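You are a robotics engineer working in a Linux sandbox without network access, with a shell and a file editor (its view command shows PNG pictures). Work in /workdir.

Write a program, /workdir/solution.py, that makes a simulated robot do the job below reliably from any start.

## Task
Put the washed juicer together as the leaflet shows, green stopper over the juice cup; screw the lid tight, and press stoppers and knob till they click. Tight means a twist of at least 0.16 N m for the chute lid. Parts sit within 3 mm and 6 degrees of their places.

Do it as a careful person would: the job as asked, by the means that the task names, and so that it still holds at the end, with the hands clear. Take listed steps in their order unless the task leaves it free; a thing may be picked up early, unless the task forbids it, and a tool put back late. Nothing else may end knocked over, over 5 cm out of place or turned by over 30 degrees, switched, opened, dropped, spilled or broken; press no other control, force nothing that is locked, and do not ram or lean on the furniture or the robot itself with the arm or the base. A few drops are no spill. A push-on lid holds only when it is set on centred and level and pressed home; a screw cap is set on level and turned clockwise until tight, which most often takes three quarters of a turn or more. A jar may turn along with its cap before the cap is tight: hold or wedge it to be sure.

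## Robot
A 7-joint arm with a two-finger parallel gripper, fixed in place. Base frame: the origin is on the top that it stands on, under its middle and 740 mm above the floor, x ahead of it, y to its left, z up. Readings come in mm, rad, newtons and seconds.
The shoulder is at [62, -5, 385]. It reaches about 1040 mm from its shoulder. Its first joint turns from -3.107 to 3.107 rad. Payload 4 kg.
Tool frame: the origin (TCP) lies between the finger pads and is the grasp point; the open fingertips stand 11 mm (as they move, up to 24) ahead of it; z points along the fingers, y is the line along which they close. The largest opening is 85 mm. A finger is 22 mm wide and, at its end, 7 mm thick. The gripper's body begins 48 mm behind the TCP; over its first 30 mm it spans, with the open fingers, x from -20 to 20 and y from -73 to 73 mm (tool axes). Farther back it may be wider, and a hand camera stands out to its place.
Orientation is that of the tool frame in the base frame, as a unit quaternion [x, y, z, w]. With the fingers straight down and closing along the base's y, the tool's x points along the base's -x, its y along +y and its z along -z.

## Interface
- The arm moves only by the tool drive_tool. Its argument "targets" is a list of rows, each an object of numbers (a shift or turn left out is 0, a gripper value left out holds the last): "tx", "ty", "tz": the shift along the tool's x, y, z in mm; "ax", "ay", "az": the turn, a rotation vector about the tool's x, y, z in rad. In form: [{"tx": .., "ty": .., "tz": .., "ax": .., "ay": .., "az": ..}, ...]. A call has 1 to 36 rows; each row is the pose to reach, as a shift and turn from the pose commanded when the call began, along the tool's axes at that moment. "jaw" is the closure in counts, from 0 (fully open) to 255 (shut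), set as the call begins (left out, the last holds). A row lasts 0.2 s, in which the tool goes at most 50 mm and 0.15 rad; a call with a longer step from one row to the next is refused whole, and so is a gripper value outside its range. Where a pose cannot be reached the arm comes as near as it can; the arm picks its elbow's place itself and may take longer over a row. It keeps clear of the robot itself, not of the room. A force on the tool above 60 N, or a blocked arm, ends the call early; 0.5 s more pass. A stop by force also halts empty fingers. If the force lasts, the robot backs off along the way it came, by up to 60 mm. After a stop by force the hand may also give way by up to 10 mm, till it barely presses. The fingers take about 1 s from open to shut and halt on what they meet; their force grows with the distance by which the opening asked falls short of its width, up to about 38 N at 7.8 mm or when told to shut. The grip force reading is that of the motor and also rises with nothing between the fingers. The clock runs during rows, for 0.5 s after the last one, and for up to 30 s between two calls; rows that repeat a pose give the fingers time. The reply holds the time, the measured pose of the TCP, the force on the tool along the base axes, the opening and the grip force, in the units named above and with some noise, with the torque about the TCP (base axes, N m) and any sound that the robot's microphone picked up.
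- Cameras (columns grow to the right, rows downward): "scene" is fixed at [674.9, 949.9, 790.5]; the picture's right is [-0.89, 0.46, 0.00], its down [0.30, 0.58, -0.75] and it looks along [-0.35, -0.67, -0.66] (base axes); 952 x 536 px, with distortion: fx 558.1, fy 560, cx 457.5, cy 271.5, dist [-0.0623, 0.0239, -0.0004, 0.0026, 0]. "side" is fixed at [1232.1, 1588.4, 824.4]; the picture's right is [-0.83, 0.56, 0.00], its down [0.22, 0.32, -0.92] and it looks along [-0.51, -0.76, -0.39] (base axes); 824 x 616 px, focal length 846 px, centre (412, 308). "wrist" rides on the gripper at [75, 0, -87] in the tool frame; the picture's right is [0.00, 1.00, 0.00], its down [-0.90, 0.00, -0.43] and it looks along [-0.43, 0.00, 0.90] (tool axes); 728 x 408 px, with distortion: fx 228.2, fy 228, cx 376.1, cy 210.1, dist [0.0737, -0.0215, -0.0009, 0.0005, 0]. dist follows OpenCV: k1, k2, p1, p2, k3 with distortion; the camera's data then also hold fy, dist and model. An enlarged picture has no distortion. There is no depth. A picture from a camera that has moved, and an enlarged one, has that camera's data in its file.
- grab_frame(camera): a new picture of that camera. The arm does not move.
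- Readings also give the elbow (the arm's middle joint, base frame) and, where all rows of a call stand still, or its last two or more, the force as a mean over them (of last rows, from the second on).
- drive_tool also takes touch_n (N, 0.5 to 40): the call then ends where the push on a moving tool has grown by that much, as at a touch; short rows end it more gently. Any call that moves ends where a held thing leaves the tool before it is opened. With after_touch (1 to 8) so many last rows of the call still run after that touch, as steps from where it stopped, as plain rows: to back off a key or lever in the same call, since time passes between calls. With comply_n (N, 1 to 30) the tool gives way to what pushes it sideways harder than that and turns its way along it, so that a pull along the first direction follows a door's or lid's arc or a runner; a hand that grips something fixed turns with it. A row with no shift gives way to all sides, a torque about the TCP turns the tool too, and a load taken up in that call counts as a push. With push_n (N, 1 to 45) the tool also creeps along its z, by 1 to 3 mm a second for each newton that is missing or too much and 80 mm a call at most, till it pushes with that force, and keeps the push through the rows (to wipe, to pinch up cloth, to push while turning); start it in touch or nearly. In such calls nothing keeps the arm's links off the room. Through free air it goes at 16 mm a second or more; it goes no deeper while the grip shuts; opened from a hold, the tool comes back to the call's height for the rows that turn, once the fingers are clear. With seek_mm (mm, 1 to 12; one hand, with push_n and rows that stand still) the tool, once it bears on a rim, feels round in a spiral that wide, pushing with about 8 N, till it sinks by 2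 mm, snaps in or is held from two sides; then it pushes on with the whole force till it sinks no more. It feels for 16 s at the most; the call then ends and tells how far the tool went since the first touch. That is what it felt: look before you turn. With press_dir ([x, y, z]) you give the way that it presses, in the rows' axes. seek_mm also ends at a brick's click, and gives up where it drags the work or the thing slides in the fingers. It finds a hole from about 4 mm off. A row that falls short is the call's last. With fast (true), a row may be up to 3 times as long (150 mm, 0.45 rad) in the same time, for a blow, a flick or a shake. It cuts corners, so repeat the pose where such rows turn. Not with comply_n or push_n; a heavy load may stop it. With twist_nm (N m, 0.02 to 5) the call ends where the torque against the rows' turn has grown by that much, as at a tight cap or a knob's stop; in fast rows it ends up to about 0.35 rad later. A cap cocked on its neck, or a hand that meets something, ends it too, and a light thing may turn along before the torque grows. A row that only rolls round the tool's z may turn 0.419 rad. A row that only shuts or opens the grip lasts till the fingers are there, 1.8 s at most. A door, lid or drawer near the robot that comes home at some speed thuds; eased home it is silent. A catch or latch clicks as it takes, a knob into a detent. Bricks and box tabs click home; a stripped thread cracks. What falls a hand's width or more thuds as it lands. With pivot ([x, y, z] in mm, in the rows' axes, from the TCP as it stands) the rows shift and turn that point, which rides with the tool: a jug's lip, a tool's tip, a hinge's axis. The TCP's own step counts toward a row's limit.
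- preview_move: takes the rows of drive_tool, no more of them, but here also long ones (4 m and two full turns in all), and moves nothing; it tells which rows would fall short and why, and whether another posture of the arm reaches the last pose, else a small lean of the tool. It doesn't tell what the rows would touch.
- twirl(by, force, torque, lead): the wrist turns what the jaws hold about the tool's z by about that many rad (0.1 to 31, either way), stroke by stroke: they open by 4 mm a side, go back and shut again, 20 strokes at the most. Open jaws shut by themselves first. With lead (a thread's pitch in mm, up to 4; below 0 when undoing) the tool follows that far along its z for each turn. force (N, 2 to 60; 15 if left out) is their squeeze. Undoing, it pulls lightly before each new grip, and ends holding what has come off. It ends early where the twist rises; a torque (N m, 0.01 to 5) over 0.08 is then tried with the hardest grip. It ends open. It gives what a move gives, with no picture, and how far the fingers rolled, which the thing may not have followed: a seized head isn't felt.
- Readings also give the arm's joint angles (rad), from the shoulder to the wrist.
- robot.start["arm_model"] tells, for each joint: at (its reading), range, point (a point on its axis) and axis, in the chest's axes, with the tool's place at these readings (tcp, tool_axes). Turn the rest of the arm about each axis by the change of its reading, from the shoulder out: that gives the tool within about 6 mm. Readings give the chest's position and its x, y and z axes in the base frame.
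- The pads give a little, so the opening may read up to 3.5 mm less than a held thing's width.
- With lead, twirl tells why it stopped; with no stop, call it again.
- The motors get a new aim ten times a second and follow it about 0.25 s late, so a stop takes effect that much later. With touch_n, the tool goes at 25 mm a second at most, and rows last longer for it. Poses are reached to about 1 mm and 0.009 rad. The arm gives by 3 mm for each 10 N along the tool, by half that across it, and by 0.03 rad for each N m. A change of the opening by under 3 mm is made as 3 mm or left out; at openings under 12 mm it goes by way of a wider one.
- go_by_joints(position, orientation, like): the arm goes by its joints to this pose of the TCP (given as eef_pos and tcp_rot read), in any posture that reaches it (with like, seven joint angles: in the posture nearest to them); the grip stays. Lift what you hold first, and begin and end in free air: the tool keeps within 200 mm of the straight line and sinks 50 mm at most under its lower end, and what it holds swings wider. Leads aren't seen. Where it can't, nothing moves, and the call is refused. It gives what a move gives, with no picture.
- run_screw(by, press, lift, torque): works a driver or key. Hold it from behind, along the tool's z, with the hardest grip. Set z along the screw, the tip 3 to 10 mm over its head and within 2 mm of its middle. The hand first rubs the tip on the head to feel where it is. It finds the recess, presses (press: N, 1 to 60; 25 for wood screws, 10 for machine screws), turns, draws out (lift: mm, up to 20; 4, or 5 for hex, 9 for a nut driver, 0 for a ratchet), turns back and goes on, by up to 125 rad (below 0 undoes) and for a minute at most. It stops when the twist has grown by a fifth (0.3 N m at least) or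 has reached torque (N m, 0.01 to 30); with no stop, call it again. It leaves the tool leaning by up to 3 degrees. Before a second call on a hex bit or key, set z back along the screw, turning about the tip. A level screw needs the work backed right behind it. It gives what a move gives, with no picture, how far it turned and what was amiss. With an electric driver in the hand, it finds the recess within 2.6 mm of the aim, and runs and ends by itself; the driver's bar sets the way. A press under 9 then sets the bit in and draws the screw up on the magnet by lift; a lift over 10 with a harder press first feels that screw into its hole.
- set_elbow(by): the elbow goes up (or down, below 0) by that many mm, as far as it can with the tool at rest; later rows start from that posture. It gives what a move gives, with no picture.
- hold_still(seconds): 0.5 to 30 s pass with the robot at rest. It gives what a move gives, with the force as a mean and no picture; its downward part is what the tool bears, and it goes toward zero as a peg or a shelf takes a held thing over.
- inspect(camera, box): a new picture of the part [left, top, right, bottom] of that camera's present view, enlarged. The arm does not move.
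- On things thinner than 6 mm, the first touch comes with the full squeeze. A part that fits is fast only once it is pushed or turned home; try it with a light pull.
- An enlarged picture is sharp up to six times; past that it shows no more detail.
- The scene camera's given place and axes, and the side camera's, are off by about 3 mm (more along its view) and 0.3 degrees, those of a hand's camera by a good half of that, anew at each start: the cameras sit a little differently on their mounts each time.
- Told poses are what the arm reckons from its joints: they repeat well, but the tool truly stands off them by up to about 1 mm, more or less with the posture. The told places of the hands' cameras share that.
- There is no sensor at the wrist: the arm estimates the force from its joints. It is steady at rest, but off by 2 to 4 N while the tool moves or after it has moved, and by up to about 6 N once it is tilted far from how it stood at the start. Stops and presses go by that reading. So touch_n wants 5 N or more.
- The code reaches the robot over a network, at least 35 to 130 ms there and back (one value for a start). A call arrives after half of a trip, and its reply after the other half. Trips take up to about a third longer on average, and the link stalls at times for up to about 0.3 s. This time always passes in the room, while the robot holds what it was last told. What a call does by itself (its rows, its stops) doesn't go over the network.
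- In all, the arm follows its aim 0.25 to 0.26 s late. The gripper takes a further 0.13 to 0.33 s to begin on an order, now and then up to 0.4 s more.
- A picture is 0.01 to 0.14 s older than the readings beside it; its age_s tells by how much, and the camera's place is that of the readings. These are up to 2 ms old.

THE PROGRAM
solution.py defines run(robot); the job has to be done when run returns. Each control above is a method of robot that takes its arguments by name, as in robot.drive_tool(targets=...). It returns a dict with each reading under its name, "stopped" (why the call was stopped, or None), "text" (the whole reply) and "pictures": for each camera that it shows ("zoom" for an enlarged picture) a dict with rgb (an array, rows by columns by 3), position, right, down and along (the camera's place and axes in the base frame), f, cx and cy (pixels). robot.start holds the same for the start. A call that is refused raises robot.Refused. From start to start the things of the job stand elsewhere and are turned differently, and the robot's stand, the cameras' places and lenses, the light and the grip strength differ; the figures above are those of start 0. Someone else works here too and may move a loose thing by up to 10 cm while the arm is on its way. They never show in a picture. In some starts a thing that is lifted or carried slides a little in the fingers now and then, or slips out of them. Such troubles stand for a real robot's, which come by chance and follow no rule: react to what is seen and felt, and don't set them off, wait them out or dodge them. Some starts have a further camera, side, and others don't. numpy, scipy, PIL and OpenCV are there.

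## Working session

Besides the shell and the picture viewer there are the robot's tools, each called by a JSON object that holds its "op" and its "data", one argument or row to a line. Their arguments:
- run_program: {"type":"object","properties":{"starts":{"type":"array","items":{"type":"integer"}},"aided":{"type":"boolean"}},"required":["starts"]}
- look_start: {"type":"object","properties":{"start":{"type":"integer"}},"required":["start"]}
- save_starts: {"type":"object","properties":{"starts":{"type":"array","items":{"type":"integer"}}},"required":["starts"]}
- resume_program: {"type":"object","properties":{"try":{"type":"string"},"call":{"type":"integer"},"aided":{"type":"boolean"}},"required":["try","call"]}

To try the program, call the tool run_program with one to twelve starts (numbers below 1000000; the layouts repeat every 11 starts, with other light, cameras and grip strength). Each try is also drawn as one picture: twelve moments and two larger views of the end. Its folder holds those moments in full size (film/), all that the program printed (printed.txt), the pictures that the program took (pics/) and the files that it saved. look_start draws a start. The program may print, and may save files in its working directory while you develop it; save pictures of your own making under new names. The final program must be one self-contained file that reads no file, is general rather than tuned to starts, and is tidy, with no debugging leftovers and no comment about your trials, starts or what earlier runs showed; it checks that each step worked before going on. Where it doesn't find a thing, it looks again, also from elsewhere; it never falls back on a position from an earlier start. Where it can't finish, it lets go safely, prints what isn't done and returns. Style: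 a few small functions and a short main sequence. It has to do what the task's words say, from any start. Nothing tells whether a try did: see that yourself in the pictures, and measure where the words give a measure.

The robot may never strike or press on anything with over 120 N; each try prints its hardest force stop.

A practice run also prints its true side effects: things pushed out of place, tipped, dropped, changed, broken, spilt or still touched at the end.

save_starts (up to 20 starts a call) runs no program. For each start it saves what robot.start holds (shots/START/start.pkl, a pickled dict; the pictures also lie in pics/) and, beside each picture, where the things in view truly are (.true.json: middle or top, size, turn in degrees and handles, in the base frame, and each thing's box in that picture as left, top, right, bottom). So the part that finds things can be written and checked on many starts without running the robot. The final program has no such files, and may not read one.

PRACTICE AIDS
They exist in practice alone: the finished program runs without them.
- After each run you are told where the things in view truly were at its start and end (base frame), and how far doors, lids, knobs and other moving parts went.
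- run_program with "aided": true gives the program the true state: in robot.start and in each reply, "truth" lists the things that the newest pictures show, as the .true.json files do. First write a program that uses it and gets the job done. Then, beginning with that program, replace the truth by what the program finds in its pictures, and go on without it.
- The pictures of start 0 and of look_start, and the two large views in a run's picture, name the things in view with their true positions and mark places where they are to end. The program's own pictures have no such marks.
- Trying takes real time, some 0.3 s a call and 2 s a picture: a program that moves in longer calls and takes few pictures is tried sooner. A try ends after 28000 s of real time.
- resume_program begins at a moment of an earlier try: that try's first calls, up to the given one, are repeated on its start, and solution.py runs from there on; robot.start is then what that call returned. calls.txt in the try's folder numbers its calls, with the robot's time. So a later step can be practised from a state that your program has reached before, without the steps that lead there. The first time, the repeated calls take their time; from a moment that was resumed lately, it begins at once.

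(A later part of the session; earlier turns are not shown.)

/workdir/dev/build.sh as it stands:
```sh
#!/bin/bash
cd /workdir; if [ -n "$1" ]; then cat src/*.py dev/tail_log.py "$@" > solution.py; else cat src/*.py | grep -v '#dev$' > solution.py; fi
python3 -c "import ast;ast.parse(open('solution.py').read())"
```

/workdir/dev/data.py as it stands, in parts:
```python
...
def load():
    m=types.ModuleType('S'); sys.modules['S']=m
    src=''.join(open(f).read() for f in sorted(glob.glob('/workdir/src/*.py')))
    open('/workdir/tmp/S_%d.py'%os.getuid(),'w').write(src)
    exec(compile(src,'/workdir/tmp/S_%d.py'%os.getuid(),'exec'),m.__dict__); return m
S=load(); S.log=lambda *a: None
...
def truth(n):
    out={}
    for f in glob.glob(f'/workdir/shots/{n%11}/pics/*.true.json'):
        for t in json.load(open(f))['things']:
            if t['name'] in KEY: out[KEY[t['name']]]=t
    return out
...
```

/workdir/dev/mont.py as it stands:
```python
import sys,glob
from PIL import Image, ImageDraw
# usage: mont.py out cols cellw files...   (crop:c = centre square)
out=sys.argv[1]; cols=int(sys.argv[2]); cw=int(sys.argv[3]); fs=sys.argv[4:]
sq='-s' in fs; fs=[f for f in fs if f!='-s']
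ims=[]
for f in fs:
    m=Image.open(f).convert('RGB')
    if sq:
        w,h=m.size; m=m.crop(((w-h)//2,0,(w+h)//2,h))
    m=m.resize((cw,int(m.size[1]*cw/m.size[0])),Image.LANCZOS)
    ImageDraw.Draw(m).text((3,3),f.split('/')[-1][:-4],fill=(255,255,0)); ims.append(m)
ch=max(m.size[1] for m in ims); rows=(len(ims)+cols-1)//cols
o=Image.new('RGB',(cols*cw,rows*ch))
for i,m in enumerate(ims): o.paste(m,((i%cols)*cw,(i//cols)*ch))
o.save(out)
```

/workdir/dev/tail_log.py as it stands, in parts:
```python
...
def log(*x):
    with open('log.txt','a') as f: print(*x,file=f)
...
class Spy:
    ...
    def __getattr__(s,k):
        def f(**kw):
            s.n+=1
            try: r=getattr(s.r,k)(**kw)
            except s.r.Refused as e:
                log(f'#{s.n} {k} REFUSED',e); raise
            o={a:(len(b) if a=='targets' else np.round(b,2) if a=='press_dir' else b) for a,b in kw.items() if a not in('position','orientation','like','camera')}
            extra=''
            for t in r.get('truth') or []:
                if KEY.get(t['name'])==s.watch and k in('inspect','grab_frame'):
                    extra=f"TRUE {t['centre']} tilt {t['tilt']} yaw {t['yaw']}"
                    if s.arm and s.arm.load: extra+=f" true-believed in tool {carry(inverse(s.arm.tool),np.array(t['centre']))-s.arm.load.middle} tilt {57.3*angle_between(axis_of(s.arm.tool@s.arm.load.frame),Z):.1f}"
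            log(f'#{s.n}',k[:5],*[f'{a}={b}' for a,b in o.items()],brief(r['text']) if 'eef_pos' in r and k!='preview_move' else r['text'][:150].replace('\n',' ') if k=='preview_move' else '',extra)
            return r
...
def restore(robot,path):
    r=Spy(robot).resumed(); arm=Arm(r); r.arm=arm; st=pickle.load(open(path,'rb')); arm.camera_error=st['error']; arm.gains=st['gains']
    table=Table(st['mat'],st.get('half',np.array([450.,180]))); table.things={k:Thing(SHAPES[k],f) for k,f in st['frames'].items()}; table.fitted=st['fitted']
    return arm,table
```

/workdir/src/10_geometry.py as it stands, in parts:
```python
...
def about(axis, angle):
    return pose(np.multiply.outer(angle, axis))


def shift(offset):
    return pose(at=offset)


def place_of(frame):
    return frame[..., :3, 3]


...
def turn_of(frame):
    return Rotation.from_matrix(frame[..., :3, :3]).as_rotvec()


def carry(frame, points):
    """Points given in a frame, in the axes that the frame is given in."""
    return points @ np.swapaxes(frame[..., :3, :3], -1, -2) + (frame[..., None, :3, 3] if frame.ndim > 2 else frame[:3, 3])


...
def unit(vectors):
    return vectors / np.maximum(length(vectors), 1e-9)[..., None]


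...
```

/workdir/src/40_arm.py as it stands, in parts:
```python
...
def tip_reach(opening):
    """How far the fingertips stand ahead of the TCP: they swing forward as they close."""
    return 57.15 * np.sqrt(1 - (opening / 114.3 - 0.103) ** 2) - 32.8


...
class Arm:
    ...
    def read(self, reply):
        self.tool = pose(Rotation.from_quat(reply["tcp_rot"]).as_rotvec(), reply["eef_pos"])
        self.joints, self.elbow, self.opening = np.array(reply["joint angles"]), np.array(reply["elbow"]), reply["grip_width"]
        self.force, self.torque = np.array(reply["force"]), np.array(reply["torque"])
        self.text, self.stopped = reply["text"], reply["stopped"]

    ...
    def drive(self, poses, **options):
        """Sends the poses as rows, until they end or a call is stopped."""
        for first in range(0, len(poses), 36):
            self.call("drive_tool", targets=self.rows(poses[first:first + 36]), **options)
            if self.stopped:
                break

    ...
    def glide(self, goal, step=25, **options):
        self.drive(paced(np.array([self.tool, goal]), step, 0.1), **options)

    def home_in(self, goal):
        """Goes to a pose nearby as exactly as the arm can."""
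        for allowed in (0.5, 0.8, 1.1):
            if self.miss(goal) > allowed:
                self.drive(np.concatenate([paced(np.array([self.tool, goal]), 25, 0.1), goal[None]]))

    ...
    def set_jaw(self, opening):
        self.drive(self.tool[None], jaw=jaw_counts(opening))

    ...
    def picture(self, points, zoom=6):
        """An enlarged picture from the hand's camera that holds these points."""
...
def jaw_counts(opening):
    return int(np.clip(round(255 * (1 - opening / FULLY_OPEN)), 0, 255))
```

```bash
cd /workdir; cat runs/015_start14/printed.txt | head; cat > dev/t_x.py <<'EOF'
def run(robot):
    arm,table=restore(robot,'/workdir/runs/009_start15/state_drum.pkl'); r=arm.robot; r.watch='yellow stopper'
    drum=table.things['base'].frame@shift((0,-.5,115.5))
    span=85.;phi=np.arccos((81**2+50.4**2-(span+9)**2)/(2*81*50.4))
    B=carry(drum,np.array([-81,0,50])); A=carry(drum,np.array([-50.4*np.cos(phi),-50.4*np.sin(phi),57.5]))
    y=unit(A-B); z=unit(-Z+y*y[2]); 
    if y@arm.tool[:3,1]<0: y=-y
    T=np.eye(4); T[:3,:3]=np.c_[np.cross(y,z),y,z]; T[:3,3]=(A+B)/2-z*tip_reach(span)
    arm.glide(shift(Z*30)@arm.tool); arm.set_jaw(span); arm.glide(shift(Z*25)@T); arm.home_in(shift(Z*4)@T)
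    log('T',place_of(T)); c=B+[0,0,-5]; look=lambda: arm.picture(c+40*np.vstack([np.eye(3),-np.eye(3)]))
    look()
    arm.glide(shift(-Z*25)@T,step=3,touch_n=35)
    down=(-arm.tool[2,:3]).tolist()
    def wig(): 
        t=arm.tool; return np.array([shift(A)@about(Z,a)@shift(-A)@t for a in (.01,.02,.01,0,-.01,-.02,-.01,0)])
    for stage in range(4):
        if 'heard' in arm.text: break
        if stage==0: arm.drive(np.array([arm.tool]*6),push_n=45,press_dir=down)
        if stage in (1,2): arm.drive(wig(),push_n=45,press_dir=down)
        if stage==3: arm.drive(np.array([arm.tool]*6),jaw=jaw_counts(79))
        text=arm.text; look()
    arm.glide(shift(Z*30)@arm.tool); look()
EOF
dev/build.sh dev/t_x.py
```

```text
lid: it does not go in
the lid is not in place
```

{"op": "resume_program", "data": {
  "try": "009_start15",
  "call": 259,
  "aided": true
}}

```text
start 15: the program ran to its end; ended at 417 s after 19 calls; force stops 0; side effects: none; picture: runs/016_start15/film.png
truly, at the start (base frame, mm): clear juice cup middle [575.0, 73.0, 55.0], turned 66.0 degrees; black pulp cup middle [219.0, -510.0, 55.0], turned -56.0 degrees; green froth sieve middle [727.0, 224.0, 25.0], turned 56.0 degrees; juicer drum middle [57.0, -272.0, 40.0], turned -133.0 degrees; orange shaft seal middle [656.0, -118.0, 11.0], turned 45.0 degrees; grey wiper frame middle [100.0, -417.0, 45.0], turned -130.0 degrees; mesh strainer middle [225.0, -358.0, 52.0], turned 62.0 degrees; brown auger middle [598.0, -47.0, 48.0], turned 148.0 degrees; red hopper middle [602.0, 240.0, 32.0], turned 132.0 degrees; black pusher middle [655.0, 8.0, 59.0], turned -154.0 degrees; mesh brush middle [731.0, 106.0, 61.0], turned 45.0 degrees; green juice stopper middle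 [312.0, -377.0, 21.0], turned 175.0 degrees; yellow pulp stopper middle [354.0, -253.0, 21.0], turned -110.0 degrees; chute lid middle [477.0, 158.0, 68.0], turned 133.0 degrees; speed knob middle [503.0, -225.0, 22.0], turned 11.0 degrees; juicer motor base middle [353.0, -74.0, 88.0], turned 45.0 degrees
truly, at the end (base frame, mm): clear juice cup middle [423.0, -4.0, 63.0], turned 113.0 degrees; black pulp cup middle [282.0, -146.0, 63.0], turned -68.0 degrees; green froth sieve middle [422.0, -4.0, 100.0], turned -135.0 degrees; juicer drum middle [352.0, -75.0, 155.0], turned 45.0 degrees; orange shaft seal middle [656.0, -118.0, 11.0], turned 45.0 degrees; grey wiper frame middle [100.0, -417.0, 45.0], turned -130.0 degrees; mesh strainer middle [225.0, -358.0, 52.0], turned 62.0 degrees; brown auger middle [598.0, -47.0, 48.0], turned 148.0 degrees; red hopper middle [602.0, 240.0, 32.0], turned 132.0 degrees; black pusher middle [655.0, 8.0, 59.0], turned -154.0 degrees; mesh brush middle [197.0, -59.0, 22.0], turned 5.0 degrees; green juice stopper middle [311.0, -376.0, 21.0], turned 125.0 degrees; yellow pulp stopper middle [295.0, -133.0, 164.0], turned -84.0 degrees; chute lid middle [477.0, 158.0, 68.0], turned 133.0 degrees; speed knob middle [400.0, 51.0, 32.0], turned 56.0 degrees; juicer motor base middle [353.0, -75.0, 88.0], turned 45.0 degrees
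```

```bash
cd /workdir; cat > dev/lg.sh <<'EOF'
#!/bin/bash
sed 's/| q [^|]*//; s/| mF [^|]*//; s/inspe box=[^]]*]/pic/; s/press_dir=[^]]*]//; s/drive targets=/d/; s/ t [0-9.]* |//; s/fast=[A-Za-z]*//' | cut -c1-${1:-200}
EOF
chmod +x dev/lg.sh; tail -n +6 runs/016_start15/log.txt | dev/lg.sh; python3 dev/mont.py a.png 3 520 runs/016_start15/pics/*zoom.png
```

```text
T [ 340.76 -122.28  192.3 ]
#6 pic  TRUE [296.0, -134.0, 164.0] tilt 0 yaw -74.0
#7 d11 touch_n=35 p [345.7, -122.5, 189.5] | F [-0.1, 0.3, 7.6] | T [-0.13, 0.23, -0.02] | w 86.5 | gf 2.0 | stopped in row 10 TOUCH | 
#8 d6 push_n=45  p [351.8, -122.2, 185.1] | F [0.9, 6.9, 44.2] | T [0.28, -0.39, 0.13] | w 87.9 | gf 3.7 | 
#9 pic  TRUE [298.0, -134.0, 163.0] tilt 11 yaw -82.0
#10 d8 push_n=45  p [351.7, -122.4, 185.0] | F [2.1, 6.4, 44.5] | T [0.16, -0.3, -0.06] | w 87.9 | gf 4.4 | 
#11 pic  TRUE [298.0, -134.0, 163.0] tilt 11 yaw -82.0
#12 d8 push_n=45  p [351.6, -122.5, 185.0] | F [2.4, 7.3, 44.5] | T [0.02, -0.23, -0.11] | w 87.9 | gf 4.2 | 
#13 pic  TRUE [298.0, -134.0, 163.0] tilt 11 yaw -83.0
#14 d6 jaw=18 p [352.2, -122.5, 184.8] | F [2.8, 7.5, 43.9] | T [0.0, -0.3, -0.04] | w 87.9 | gf 20.1 | 
#15 pic  TRUE [298.0, -134.0, 163.0] tilt 13 yaw -84.0
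#16 d2 p [346.1, -122.2, 197.5] | F [0.5, 2.8, 0.5] | T [-0.52, 0.16, 0.07] | w 79.2 | gf 0.1 | 
#17 pic  TRUE [295.0, -133.0, 164.0] tilt 0 yaw -84.0
```

View /workdir/pics/a.png

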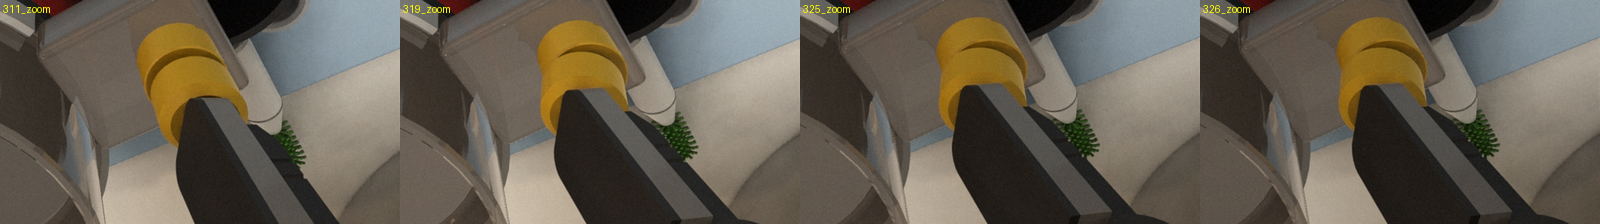

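```bash
cd /workdir; rm -f a.png; python3 dev/mont.py pics/a.png 3 520 runs/016_start15/pics/*zoom.png; sed -n 1,6p runs/016_start15/log.txt | dev/lg.sh; grep '^#[78] ' runs/016_start15/log.txt
```

```text
#1 d2 p [294.6, -132.5, 254.7] | F [-1.5, 0.1, -1.2] | T [-0.1, -0.18, 0.01] | w 0.0 | gf 23.0 | 
#2 d1 jaw=0 p [294.8, -132.6, 254.7] | F [-0.9, 0.3, -1.1] | T [-0.12, -0.09, 0.04] | w 85.1 | gf 0.0 | 
#3 d10 p [340.9, -122.2, 217.9] | F [-2.1, 1.2, 1.0] | T [-0.25, -0.29, 0.18] | w 85.1 | gf 0.1 | 
#4 d2 p [340.2, -122.1, 196.1] | F [0.0, 1.1, 0.0] | T [-0.23, 0.05, 0.08] | w 85.1 | gf 0.1 | 
#5 d2 p [341.1, -121.8, 196.0] | F [-1.0, 1.2, -0.2] | T [-0.27, -0.11, 0.06] | w 85.1 | gf 0.0 | 
T [ 340.76 -122.28  192.3 ]
#7 drive targets=11 touch_n=35 t 402.7 | p [345.7, -122.5, 189.5] | F [-0.1, 0.3, 7.6] | T [-0.13, 0.23, -0.02] | w 86.5 | gf 2.0 | q [-0.382, 0.356, 0.101, 2.325, -0.234, 0.4, -0.665] | stopped in row 10 TOUCH | 
#8 drive targets=6 push_n=45 press_dir=[-0.    0.09  1.  ] t 404.5 | p [351.8, -122.2, 185.1] | F [0.9, 6.9, 44.2] | mF [1.15, 4.89, 33.79] | T [0.28, -0.39, 0.13] | w 87.9 | gf 3.7 | q [-0.421, 0.37, 0.059, 2.335, -0.269, 0.351, -0.623] | 
```

View /workdir/pics/a.png

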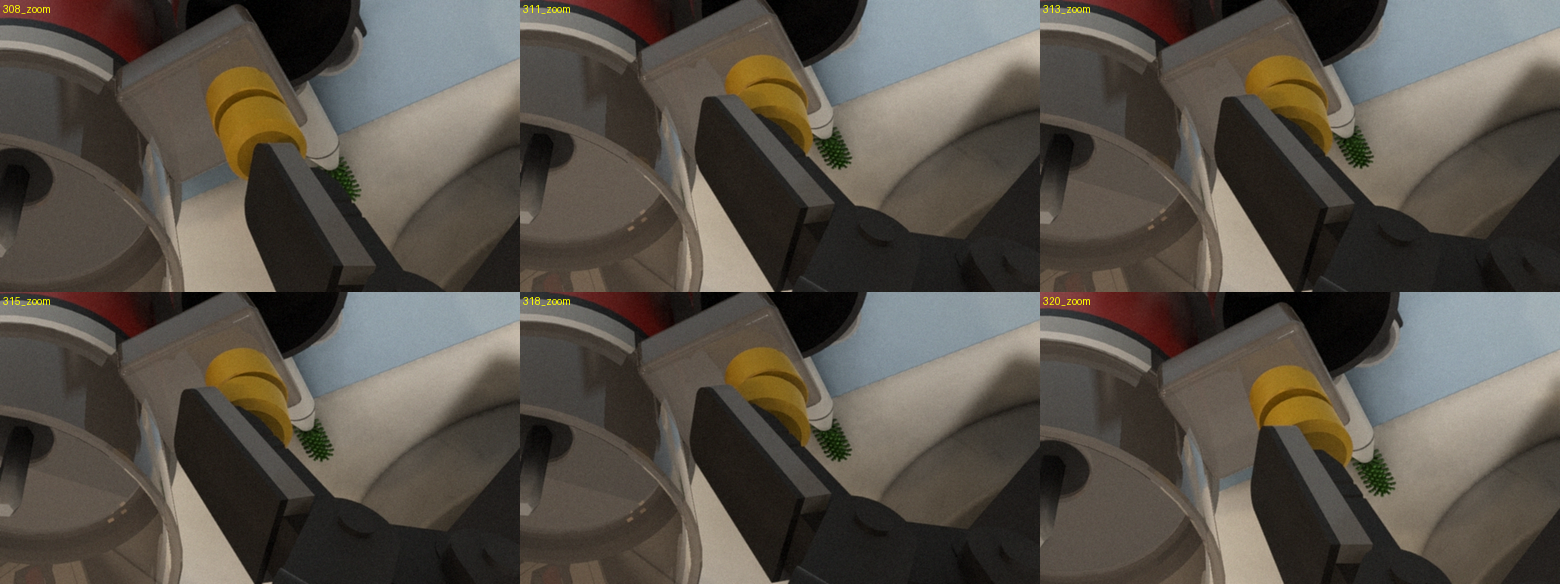

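```bash
cd /workdir; grep TRUE runs/015_start13/log.txt | tail -5 | dev/lg.sh; cat > dev/t_x.py <<'EOF'
def run(robot):
    arm,table=restore(robot,'/workdir/runs/009_start15/state_drum.pkl'); r=arm.robot; r.watch='yellow stopper'
    drum=table.things['base'].frame@shift((0,-.5,115.5))
    span=85.;phi=np.arccos((81**2+50.4**2-(span+9)**2)/(2*81*50.4))
    B=carry(drum,np.array([-81,0,50.5])); A=carry(drum,np.array([-50.4*np.cos(phi),-50.4*np.sin(phi),55.7]))
    y=unit(A-B); z=unit(-Z+y*y[2]); toA=y
    if y@arm.tool[:3,1]<0: y=-y
    T=np.eye(4); T[:3,:3]=np.c_[np.cross(y,z),y,z]; T[:3,3]=B+toA*46-z*tip_reach(span)
    arm.glide(shift(Z*30)@arm.tool); arm.set_jaw(span); arm.glide(shift(Z*25)@T); arm.home_in(shift(Z*2)@T)
    log('T',place_of(T)); c=B+[0,0,-5]; look=lambda: arm.picture(c+40*np.vstack([np.eye(3),-np.eye(3)]))
    look()
    for i in range(12):
        step=(place_of(T)+toA*(arm.opening-85.1)/2-place_of(arm.tool))*[1.5,1.5,0]-Z*np.clip((52-arm.force[2])/3,0,2.5)
        arm.drive(np.array([shift(step)@arm.tool]*3))
        if 'heard' in arm.text: break
        if i%3==2: look()
    look()
    arm.glide(shift(Z*45)@arm.tool); look()
EOF
dev/build.sh dev/t_x.py
```

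```text
#114 pic  TRUE [212.0, -269.0, 80.0] tilt 0 yaw -158.0 true-believed in tool [ 0.48 -0.78  0.42] tilt 0.2
#128 pic  TRUE [211.0, -268.0, 49.0] tilt 0 yaw -158.0
#131 pic  TRUE [211.0, -268.0, 49.0] tilt 0 yaw -158.0
#148 pic  TRUE [212.0, -270.0, 45.0] tilt 1 yaw -158.0
#150 pic  TRUE [212.0, -268.0, 48.0] tilt 0 yaw -158.0
```

{"op": "resume_program", "data": {
  "try": "009_start15",
  "call": 259,
  "aided": true
}}

```text
start 15: the program ran to its end; ended at 417 s after 26 calls; force stops 0; side effects: none; picture: runs/017_start15/film.png
truly, at the start (base frame, mm): clear juice cup middle [575.0, 73.0, 55.0], turned 66.0 degrees; black pulp cup middle [219.0, -510.0, 55.0], turned -56.0 degrees; green froth sieve middle [727.0, 224.0, 25.0], turned 56.0 degrees; juicer drum middle [57.0, -272.0, 40.0], turned -133.0 degrees; orange shaft seal middle [656.0, -118.0, 11.0], turned 45.0 degrees; grey wiper frame middle [100.0, -417.0, 45.0], turned -130.0 degrees; mesh strainer middle [225.0, -358.0, 52.0], turned 62.0 degrees; brown auger middle [598.0, -47.0, 48.0], turned 148.0 degrees; red hopper middle [602.0, 240.0, 32.0], turned 132.0 degrees; black pusher middle [655.0, 8.0, 59.0], turned -154.0 degrees; mesh brush middle [731.0, 106.0, 61.0], turned 45.0 degrees; green juice stopper middle [312.0, -377.0, 21.0], turned 175.0 degrees; yellow pulp stopper middle [354.0, -253.0, 21.0], turned -110.0 degrees; chute lid middle [477.0, 158.0, 68.0], turned 133.0 degrees; speed knob middle [503.0, -225.0, 22.0], turned 11.0 degrees; juicer motor base middle [353.0, -74.0, 88.0], turned 45.0 degrees
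truly, at the end (base frame, mm): clear juice cup middle [423.0, -4.0, 63.0], turned 113.0 degrees; black pulp cup middle [282.0, -146.0, 63.0], turned -68.0 degrees; green froth sieve middle [422.0, -4.0, 100.0], turned -135.0 degrees; juicer drum middle [352.0, -74.0, 155.0], turned 45.0 degrees; orange shaft seal middle [656.0, -118.0, 11.0], turned 45.0 degrees; grey wiper frame middle [100.0, -417.0, 45.0], turned -130.0 degrees; mesh strainer middle [225.0, -358.0, 52.0], turned 62.0 degrees; brown auger middle [598.0, -47.0, 48.0], turned 148.0 degrees; red hopper middle [602.0, 240.0, 32.0], turned 132.0 degrees; black pusher middle [655.0, 8.0, 59.0], turned -154.0 degrees; mesh brush middle [197.0, -59.0, 22.0], turned 5.0 degrees; green juice stopper middle [311.0, -375.0, 21.0], turned 125.0 degrees; yellow pulp stopper middle [294.0, -131.0, 163.0], turned -75.0 degrees; chute lid middle [477.0, 158.0, 68.0], turned 133.0 degrees; speed knob middle [400.0, 51.0, 32.0], turned 56.0 degrees; juicer motor base middle [353.0, -74.0, 88.0], turned 45.0 degrees
```

```bash
cd /workdir; tail -n +6 runs/017_start15/log.txt | dev/lg.sh; python3 dev/mont.py pics/a.png 3 520 runs/017_start15/pics/*zoom.png
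```

```text
#5 pic  TRUE [296.0, -134.0, 164.0] tilt 0 yaw -74.0
#6 d3 p [340.6, -121.9, 191.9] | F [-0.4, 0.8, 0.2] | T [-0.18, -0.01, 0.1] | w 85.1 | gf 0.0 | 
#7 d3 p [340.4, -123.3, 190.4] | F [-0.1, 1.7, 3.7] | T [-0.17, 0.09, 0.07] | w 85.1 | gf 0.7 | 
#8 d3 p [340.4, -123.2, 190.2] | F [-0.4, 1.3, 10.7] | T [-0.24, 0.09, 0.06] | w 85.7 | gf 0.7 | 
#9 pic  TRUE [297.0, -134.0, 164.0] tilt 0 yaw -74.0
#10 d3 p [340.6, -122.9, 189.9] | F [-1.1, -1.9, 14.7] | T [-0.29, 0.03, 0.03] | w 86.0 | gf 1.8 | 
#11 d3 p [341.1, -122.5, 189.6] | F [-1.1, -1.2, 19.9] | T [-0.26, -0.07, -0.01] | w 86.5 | gf 2.3 | 
#12 d3 p [341.2, -122.4, 189.2] | F [-1.0, -2.1, 24.4] | T [-0.27, -0.12, -0.01] | w 86.8 | gf 2.8 | 
#13 pic  TRUE [298.0, -134.0, 163.0] tilt 10 yaw -74.0
#14 d3 p [341.5, -122.7, 188.8] | F [-2.0, -0.9, 31.7] | T [-0.24, -0.11, 0.02] | w 86.8 | gf 3.8 | 
#15 d3 p [343.2, -122.3, 187.9] | F [1.4, -0.4, 34.3] | T [-0.23, -0.16, -0.04] | w 87.6 | gf 4.3 | 
#16 d3 p [342.5, -122.4, 187.8] | F [4.2, 1.0, 40.1] | T [-0.28, -0.21, -0.07] | w 87.6 | gf 3.9 | 
#17 pic  TRUE [298.0, -134.0, 163.0] tilt 10 yaw -74.0
#18 d3 p [341.7, -122.4, 187.9] | F [6.1, 1.5, 45.2] | T [-0.19, -0.19, -0.11] | w 87.1 | gf 4.0 | 
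#19 d3 p [341.2, -122.4, 187.8] | F [5.2, 0.5, 50.5] | T [-0.19, -0.27, -0.13] | w 87.1 | gf 3.8 | 
#20 d3 p [340.7, -122.5, 188.0] | F [4.6, 0.6, 52.8] | T [-0.2, -0.29, -0.11] | w 87.1 | gf 3.0 | 
#21 pic  TRUE [297.0, -134.0, 162.0] tilt 6 yaw -74.0
#22 pic  TRUE [297.0, -134.0, 162.0] tilt 6 yaw -74.0
#23 d2 p [332.4, -118.2, 210.9] | F [0.3, -0.3, -0.4] | T [-0.15, 0.06, 0.09] | w 85.1 | gf 0.2 | 
#24 pic  TRUE [294.0, -131.0, 163.0] tilt 0 yaw -75.0
```

View /workdir/pics/a.png

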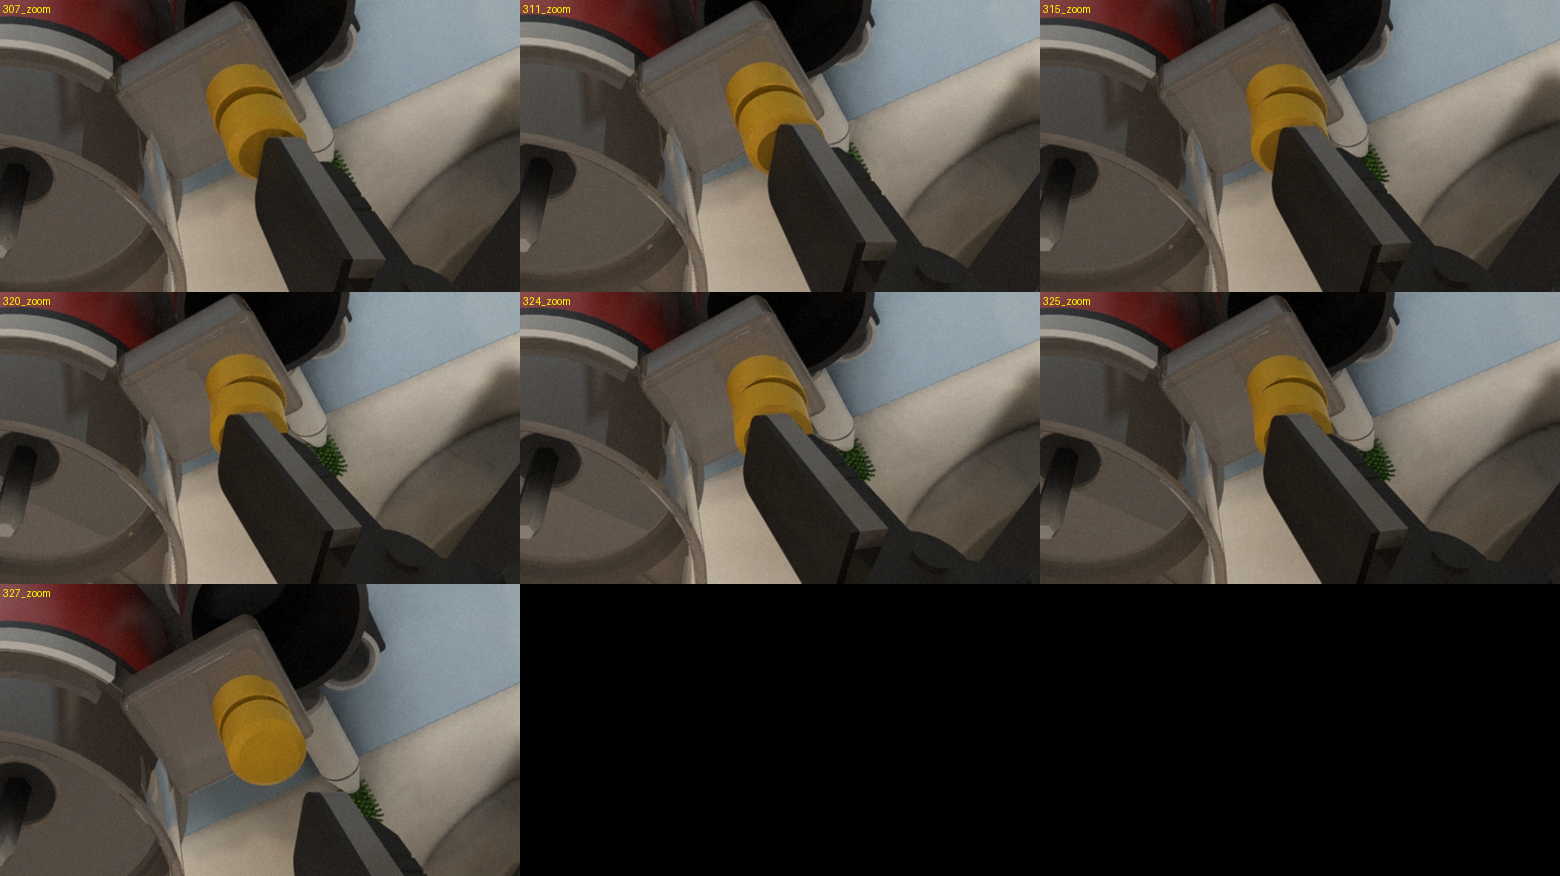

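```bash
cd /workdir; python3 - <<'EOF'
p='dev/tail_log.py'; s=open(p).read()
s=s.replace("            extra=''\n","            extra=''\n            if 'eef_pos' not in r and 'heard' in r['text']: log('SOUND',r['text'][:300])\n")
open(p,'w').write(s)
p='dev/t_x.py'; s=open(p).read()
s=s.replace("B+toA*46-z","B+toA*46-z").replace("    look()\n    for i","    look()\n    for i")
s=s.replace("span=85.;phi=np.arccos((81**2+50.4**2-(span+9)**2)/(2*81*50.4))","span=85.;phi=np.arccos((81**2+50.4**2-(span-2)**2)/(2*81*50.4))")
s=s.replace("T[:3,3]=B+toA*46-z","T[:3,3]=B+toA*(42.5-4)-z")
s=s.replace("shift((0,-.5,115.5))","shift((0,0,115.5))@about(Z,.015)")
s=s.replace("+toA*(arm.opening-85.1)/2","")
s=s.replace("if i%3==2: look()","if i%2==1: look()")
open(p,'w').write(s)
EOF
dev/build.sh dev/t_x.py
```

```text
(no output)
```

{"op": "resume_program", "data": {
  "try": "009_start15",
  "call": 259,
  "aided": true
}}

```text
start 15: the program ran to its end; ended at 412 s after 22 calls; force stops 0; side effects: none; picture: runs/018_start15/film.png
truly, at the start (base frame, mm): clear juice cup middle [575.0, 73.0, 55.0], turned 66.0 degrees; black pulp cup middle [219.0, -510.0, 55.0], turned -56.0 degrees; green froth sieve middle [727.0, 224.0, 25.0], turned 56.0 degrees; juicer drum middle [57.0, -272.0, 40.0], turned -133.0 degrees; orange shaft seal middle [656.0, -118.0, 11.0], turned 45.0 degrees; grey wiper frame middle [100.0, -417.0, 45.0], turned -130.0 degrees; mesh strainer middle [225.0, -358.0, 52.0], turned 62.0 degrees; brown auger middle [598.0, -47.0, 48.0], turned 148.0 degrees; red hopper middle [602.0, 240.0, 32.0], turned 132.0 degrees; black pusher middle [655.0, 8.0, 59.0], turned -154.0 degrees; mesh brush middle [731.0, 106.0,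 61.0], turned 45.0 degrees; green juice stopper middle [312.0, -377.0, 21.0], turned 175.0 degrees; yellow pulp stopper middle [354.0, -253.0, 21.0], turned -110.0 degrees; chute lid middle [477.0, 158.0, 68.0], turned 133.0 degrees; speed knob middle [503.0, -225.0, 22.0], turned 11.0 degrees; juicer motor base middle [353.0, -74.0, 88.0], turned 45.0 degrees
truly, at the end (base frame, mm): clear juice cup middle [424.0, -4.0, 63.0], turned 113.0 degrees; black pulp cup middle [282.0, -146.0, 63.0], turned -68.0 degrees; green froth sieve middle [422.0, -4.0, 100.0], turned -135.0 degrees; juicer drum middle [352.0, -74.0, 155.0], turned 46.0 degrees; orange shaft seal middle [656.0, -118.0, 11.0], turned 45.0 degrees; grey wiper frame middle [101.0, -417.0, 45.0], turned -130.0 degrees; mesh strainer middle [225.0, -358.0, 52.0], turned 62.0 degrees; brown auger middle [598.0, -47.0, 48.0], turned 148.0 degrees; red hopper middle [602.0, 240.0, 32.0], turned 132.0 degrees; black pusher middle [656.0, 8.0, 59.0], turned -154.0 degrees; mesh brush middle [197.0, -59.0, 22.0], turned 5.0 degrees; green juice stopper middle [311.0, -375.0, 21.0], turned 125.0 degrees; yellow pulp stopper middle [296.0, -133.0, 163.0], turned -74.0 degrees; chute lid middle [477.0, 158.0, 68.0], turned 133.0 degrees; speed knob middle [400.0, 51.0, 32.0], turned 56.0 degrees; juicer motor base middle [353.0, -74.0, 88.0], turned 45.0 degrees
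```

```bash
cd /workdir; tail -n +6 runs/018_start15/log.txt | dev/lg.sh; python3 dev/mont.py pics/a.png 3 520 runs/018_start15/pics/*zoom.png
```

```text
#6 d2 p [333.7, -125.7, 193.4] | F [-2.2, 1.3, 0.3] | T [-0.3, -0.31, 0.11] | w 85.1 | gf 0.0 | 
T [ 333.41 -126.23  191.47]
#7 pic  TRUE [296.0, -134.0, 164.0] tilt 0 yaw -74.0
#8 d3 p [333.0, -127.0, 191.3] | F [-0.8, 0.9, 0.0] | T [-0.22, -0.11, 0.16] | w 85.1 | gf 0.1 | 
#9 d3 p [333.8, -126.4, 190.0] | F [-1.5, 0.2, 3.2] | T [-0.27, 0.06, 0.2] | w 85.1 | gf 0.4 | 
#10 pic  TRUE [297.0, -134.0, 164.0] tilt 0 yaw -74.0
#11 d3 p [333.6, -126.7, 189.9] | F [-0.5, 0.2, 8.3] | T [-0.28, 0.03, 0.18] | w 85.7 | gf 0.8 | 
#12 d3 p [333.6, -126.6, 189.7] | F [-1.1, -0.3, 13.3] | T [-0.28, 0.05, 0.18] | w 85.7 | gf 1.1 | 
#13 pic  TRUE [297.0, -134.0, 163.0] tilt 0 yaw -74.0
#14 d3 p [333.7, -126.6, 189.5] | F [-2.8, -0.9, 21.6] | T [-0.37, 0.1, 0.11] | w 85.7 | gf 1.5 | 
#15 d3 p [333.9, -126.6, 189.5] | F [-3.7, -0.5, 26.6] | T [-0.34, 0.1, 0.14] | w 86.0 | gf 1.1 | 
#16 pic  TRUE [297.0, -134.0, 163.0] tilt 1 yaw -74.0
#17 d3 p [334.0, -126.3, 189.1] | F [-3.4, -1.1, 31.1] | T [-0.31, -0.04, 0.15] | w 86.0 | gf 1.3 | heard snap | 
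#18 pic  TRUE [297.0, -134.0, 162.0] tilt 1 yaw -74.0
#19 d2 p [331.5, -123.7, 221.3] | F [0.2, -0.1, 0.2] | T [-0.06, 0.07, 0.01] | w 85.1 | gf 0.0 | 
#20 pic  TRUE [296.0, -133.0, 163.0] tilt 0 yaw -74.0
```

View /workdir/pics/a.png

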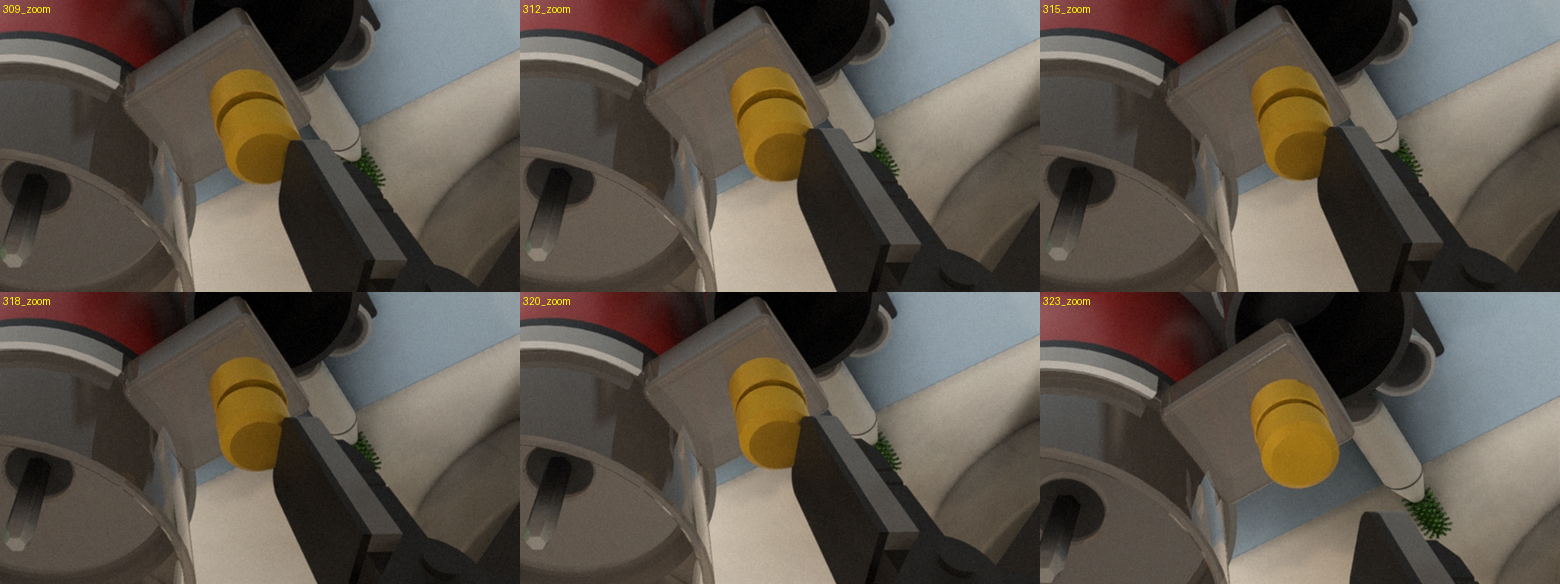

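```bash
cd /workdir
for s in 17 18; do echo "--- $s"; awk '/^===== lid/{n++} n&&/^#.*twirl/{exit} {print}' runs/015_start$s/log.txt | grep '^down\|^measured\|^load\|^plan\|^TROUBLE\|^sought\|believed\|heard\|REFUSED' | sed 's/.*true-believed in tool/   tb/' | cut -c1-110 | paste -sd' ' | sed 's/ plan /\n/g; s/  */ /g'; done; grep -c "go_by" runs/015*/log.txt; grep -h "set_e" runs/015*/log.txt | wc -l; grep -h "fall short" runs/015*/log.txt | head -3
```

```text
--- 17
plan drum [(2.1, True)] tb [0.2 0.5 0.83] tilt 0.3 tb [ 0.53 -0.13 1.13] tilt 0.3 load drum 0.58 0.5 moved [ 0.41 0.12 -1.78] [-0.06 -0.19 -0.03] down drum entry 14.0 off [0.17 0.6 0.59] measured drum [0.54] [1.7 0.98 0.01] [-0.12 0.34 -0.03] tilt 0.3638068581963244
seal [(6.3, True)] tb [ 1.4 -0.12 -0. ] tilt 0.0 tb [ 1.88 0.07 -0.5 ] tilt 0.1 load seal 0.38 0.46 moved [-0.05 -0.01 0.05] [ 0. -0.06 -0. ] down seal entry 36.0 off [ 0.89 1.23 15.7 ] sought seal off [ 2.49 1.23 -1.2 ] measured seal [0.45] [2.41 0.51 0.52] [ 0.94 -0.19 -15. ] tilt 0.954799482859138
wiper [(5.6, True)] tb [0.45 0.11 1.64] tilt 0.6 tb [-0. 0.07 1.47] tilt 0.2 load wiper 0.58 0.63 moved [-0.42 -0.06 -0.41] [0.02 0.8 0.07] down wiper entry 54.0 off [0.39 0.05 2.34] measured wiper [0.66] [0.38 0.2 1.71] [ 0.12 0.36 -68.49] tilt 0.3555863484428682
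strainer [(5.6, True)] tb [ 0.67 0.92 -0.5 ] tilt 0.0 tb [ 1.59 -0.03 -0.31] tilt 0.5 load strainer 0.67 0.67 moved [ 0.03 -0. -0.11] [0.03 0.2 0. ] down strainer entry 68.0 off [ 0.6 -0.66 0.3 ] measured strainer [0.48] [0.85 0.24 0.03] [ 0.36 0.01 -105.01] tilt 0.314387868239222
auger [(3.2, True)] tb [ 1.27 -0.63 0. ] tilt 0.0 tb [ 1.08 -0.31 -0.2 ] tilt 0.1 load auger 0.37 0.54 moved [ 0.02 -0.01 -0.15] [ 0.01 -0.35 -0. ] down auger entry 62.0 off [ 0.56 0.47 -0.9 ] measured auger [0.42] [ 2.09 -0.18 -0.99] [ -0.54 -0.19 -15. ] tilt 0.5734620545745942
lid [(2.2, True)] tb [ 1.57 -0.06 0.01] tilt 0.0 tb [ 0.98 0.97 -0.7 ] tilt 0.4 load lid 0.64 0.62 moved [-0.03 -0.01 -0.01] [ 0.02 0.14 -0. ] down lid entry 10.0 off [-0.1 0.15 -0.8 ]
--- 18
plan drum [(2.9, True)] tb [ 0.59 0. -0.62] tilt 0.0 tb [ 1.51 -0.11 -0.45] tilt 0.1 load drum 0.55 0.51 moved [-0.04 -0.07 -0.06] [ 0.02 -0.32 -0. ] down drum entry 14.0 off [-0.52 0.58 -0.6 ] measured drum [0.66] [-0.38 -1.24 -1.13] [-0.15 0.01 -1.38] tilt 0.14887609183499054
seal [(inf, True), (18.9, False), (36.0, False), (18.1, False), (56.3, False)] tb [ 1.02 -0.67 -0.38] tilt 90.4 tb [ 0.58 0.07 -0.43] tilt 0.3 load seal 0.24 0.49 moved [ 0.02 0.01 -0.06] [0. 0.02 0. ] down seal entry 2.0 off [ 0.39 -0.26 -0.94]
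seal [(6.4, True)] tb [ 0.69 0.23 -0.82] tilt 0.4 tb [ 1.29 0.14 -1.12] tilt 0.1 load seal 0.43 0.47 moved [-0.02 0. 0.09] [0. 0.1 0. ] down seal entry 36.0 off [-0.53 0.61 -1.51] measured seal [0.49] [-0.44 -0.8 -0.77] [-0.29 0.18 45. ] tilt 0.3350849186060068
wiper [(5.6, True)] tb [ 0.38 0.3 -0. ] tilt 0.0 tb [ 0.65 0.31 -0.21] tilt 0.3 load wiper 0.62 0.6 moved [-0.05 0.02 -0.01] [-0.01 -0.05 0.01] down wiper entry 54.0 off [-0.38 1.39 46.5 ] sought wiper off [-3.18 2.99 0.3 ] measured wiper [0.71] [0.14 1.71 0.44] [0.02 0.11 0. ] tilt 0.1108232771158629
strainer [(5.6, True)] tb [-0.33 -0.17 -0.5 ] tilt 0.0 tb [ 0.8 -0.55 0.4 ] tilt 0.1 load strainer 0.7 0.67 moved [-0.11 0.02 -0.03] [0.01 0.29 0. ] down strainer entry 68.0 off [-0.3 0.36 13.3 ] sought strainer off [-6.7 3.16 1.4 ] measured strainer [0.5] [-0.68 2.57 -0.11] [-0.19 0.22 0. ] tilt 0.2899985353853573
auger [(3.2, True)] tb [-0.04 0.44 -0. ] tilt 0.0 tb [-1.12 0.67 -0.11] tilt 0.1 load auger 0.52 0.57 moved [ 0.01 -0.01 -0.13] [ 0.02 0.06 -0. ] down auger entry 60.0 off [ 0.38 -0.48 -0.9 ] measured auger [0.53] [ 1.5 0.42 -0.79] [ 2.99 0.87 -164.63] tilt 2.1505803103576717
lid [(2.2, True)] tb [-0.31 -0.55 0. ] tilt 0.0 tb [-0.56 0.16 0. ] tilt 0.1 load lid 0.64 0.63 moved [-0.02 0.02 0.06] [-0.01 0.08 -0. ] down lid entry 10.0 off [-0.74 0.12 -0.6 ]
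runs/015_start12/log.txt:0
runs/015_start13/log.txt:4
runs/015_start14/log.txt:2
runs/015_start16/log.txt:0
runs/015_start17/log.txt:2
runs/015_start18/log.txt:2
37
#75 previ targets=28 would fall short: row 22, 23, 24, 25, 26, 27, 28 (row 22: joint 6, 7 at its end (1 is at the shoulder); short by 3.0 mm and 1.553 rad; another posture 
#76 previ targets=28 would fall short: row 15, 16, 17, 18, 19, 20, 21, 22, 23, 24, 25, 26, 27, 28 (row 15: joint 6, 7 at its end (1 is at the shoulder); short by 7.0 mm an 
#121 previ targets=28 would fall short: row 22, 23, 24, 25, 26, 27, 28 (row 22: joint 6, 7 at its end (1 is at the shoulder); short by 1.0 mm and 0.593 rad; another posture 
```

```bash
cd /workdir; grep -h ^layout runs/015*/log.txt runs/009*/log.txt; export OMP_NUM_THREADS=1; cat > dev/q1.py <<'EOF'
from data import *
for s in (13,14,16,17,18):
    f=sorted(glob.glob(f'/workdir/runs/015_start{s}/state_*.pkl'),key=os.path.getmtime)[-1]
    st=pickle.load(open(f,'rb')); F=st['frames']
    print(s,'base',S.place_of(F['base']),S.turn_of(F['base'])[2]*57.296,truth(s).get('base',{}).get('centre'),'drum',S.place_of(F['drum']),S.turn_of(F['drum'])[2]*57.3, 'seal',S.place_of(F['seal']))
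EOF
cd dev; python3 q1.py; cd ..; sed -n 1,16p runs/015_start17/log.txt | dev/lg.sh 150; ls runs/015_start17/pics | grep png | head -30 | paste -sd' '
```

```text
layout 1 cam [ 0.7  -0.6   1.65] [ 0.52  0.36 -2.  ] [0.82 0.85 0.87]
layout 2 cam [-1.53 -0.13 -3.53] [-0.31 -0.73  3.7 ] [0.88 0.9  0.93]
layout 3 cam [ 1.38 -0.2   4.2 ] [1.79 1.16 1.29] [1.11 1.09 1.1 ]
layout 5 cam [ 0.56  0.89 -4.48] [1.43 3.61 0.02] [0.92 0.94 0.96]
layout 6 cam [-0.84 -1.55 -0.35] [-0.05  0.31 -0.52] [1.12 1.16 1.12]
layout 7 cam [-0.21 -0.36 -1.51] [ 1.11 -0.09  0.16] [0.78 0.83 0.9 ]
layout 0 cam [ 0.67 -0.48  1.06] [-2.02 -1.73  0.18] [0.92 0.96 0.95]
layout 2 cam [-1.23  0.04 -3.56] [-0.24 -1.27  3.3 ] [0.93 0.95 0.98]
layout 4 cam [ 1.3   0.53 -0.92] [-0.75  0.33 -0.01] [1.04 1.1  1.15]
13 base [302.33 146.46  12.  ] 89.97549368459413 [302.0, 147.0, 88.0] drum [ 198.33 -188.57   12.  ] 100.0648061349581 seal [482.98 230.34  12.  ]
14 base [352.14 247.07  12.  ] 89.98897945381799 [352.0, 247.0, 88.0] drum [353.41 246.63 127.7 ] 88.74921925454551 seal [352.73 246.91 127.7 ]
16 base [351.6  146.77  12.  ] 89.8785657679191 [352.0, 147.0, 88.0] drum [352.15 146.53 127.7 ] 90.20059912327258 seal [351.25 146.65 127.7 ]
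17 base [422.55 -74.44  12.  ] 44.97484560254463 [424.0, -74.0, 88.0] drum [423.14 -72.39 127.7 ] 44.86845017428577 seal [424.21 -72.58 127.7 ]
18 base [424.09 -74.63  12.  ] 45.07981798004152 [424.0, -74.0, 88.0] drum [424.69 -76.03 127.7 ] 43.78081930066495 seal [424.35 -75.83 127.7 ]
#1 previ targets=28 every row is in reach 
#2 d12  p [504.8, 22.4, 397.3] | F [-0.6, 0.6, -1.0] | T [0.08, -0.14, 0.13] | w 85.2 | gf 0.1 | 
#3 pic  
#4 previ targets=28 every row is in reach 
#5 d8  p [351.8, -334.6, 401.5] | F [0.3, -0.2, -0.3] | T [0.03, 0.0, 0.18] | w 85.2 | gf 0.1 | 
#6 pic  
#7 previ targets=28 every row is in reach 
#8 d7  p [466.2, -66.8, 316.5] | F [-0.8, 0.9, -0.1] | T [-0.02, -0.27, 0.14] | w 85.2 | gf 0.1 | 
#9 pic  
#10 previ targets=28 every row is in reach 
#11 d9  p [385.3, -39.5, 315.4] | F [-1.0, -0.4, 0.3] | T [0.14, -0.13, 0.02] | w 85.2 | gf 0.1 | 
#12 set_e by=200 p [385.6, -39.0, 315.5] | F [-0.8, 0.2, -1.3] | T [0.05, -0.09, 0.14] | w 85.2 | gf 0.1 | out of reach, approached as far as the arm 
#13 pic  
#14 previ targets=28 every row is in reach 
#15 d9  p [380.0, -85.2, 317.3] | F [-0.9, 0.4, -0.7] | T [-0.03, -0.04, 0.12] | w 85.2 | gf 0.1 | 
#16 set_e by=200 p [380.1, -85.1, 317.5] | F [0.8, -1.5, -1.6] | T [0.44, 0.17, 0.07] | w 85.2 | gf 0.0 | out of reach, approached as far as the arm c
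000_scene.png 000_side.png 000_wrist.png 003_zoom.png 007_zoom.png 010_zoom.png 015_zoom.png 020_zoom.png 023_zoom.png 027_zoom.png 032_zoom.png 037_zoom.png 038_zoom.png 046_zoom.png 053_zoom.png 063_zoom.png 067_zoom.png 072_zoom.png 077_zoom.png 088_zoom.png 089_zoom.png 090_zoom.png 098_zoom.png 104_zoom.png 113_zoom.png 117_zoom.png 121_zoom.png 125_zoom.png 130_zoom.png 131_zoom.png
```

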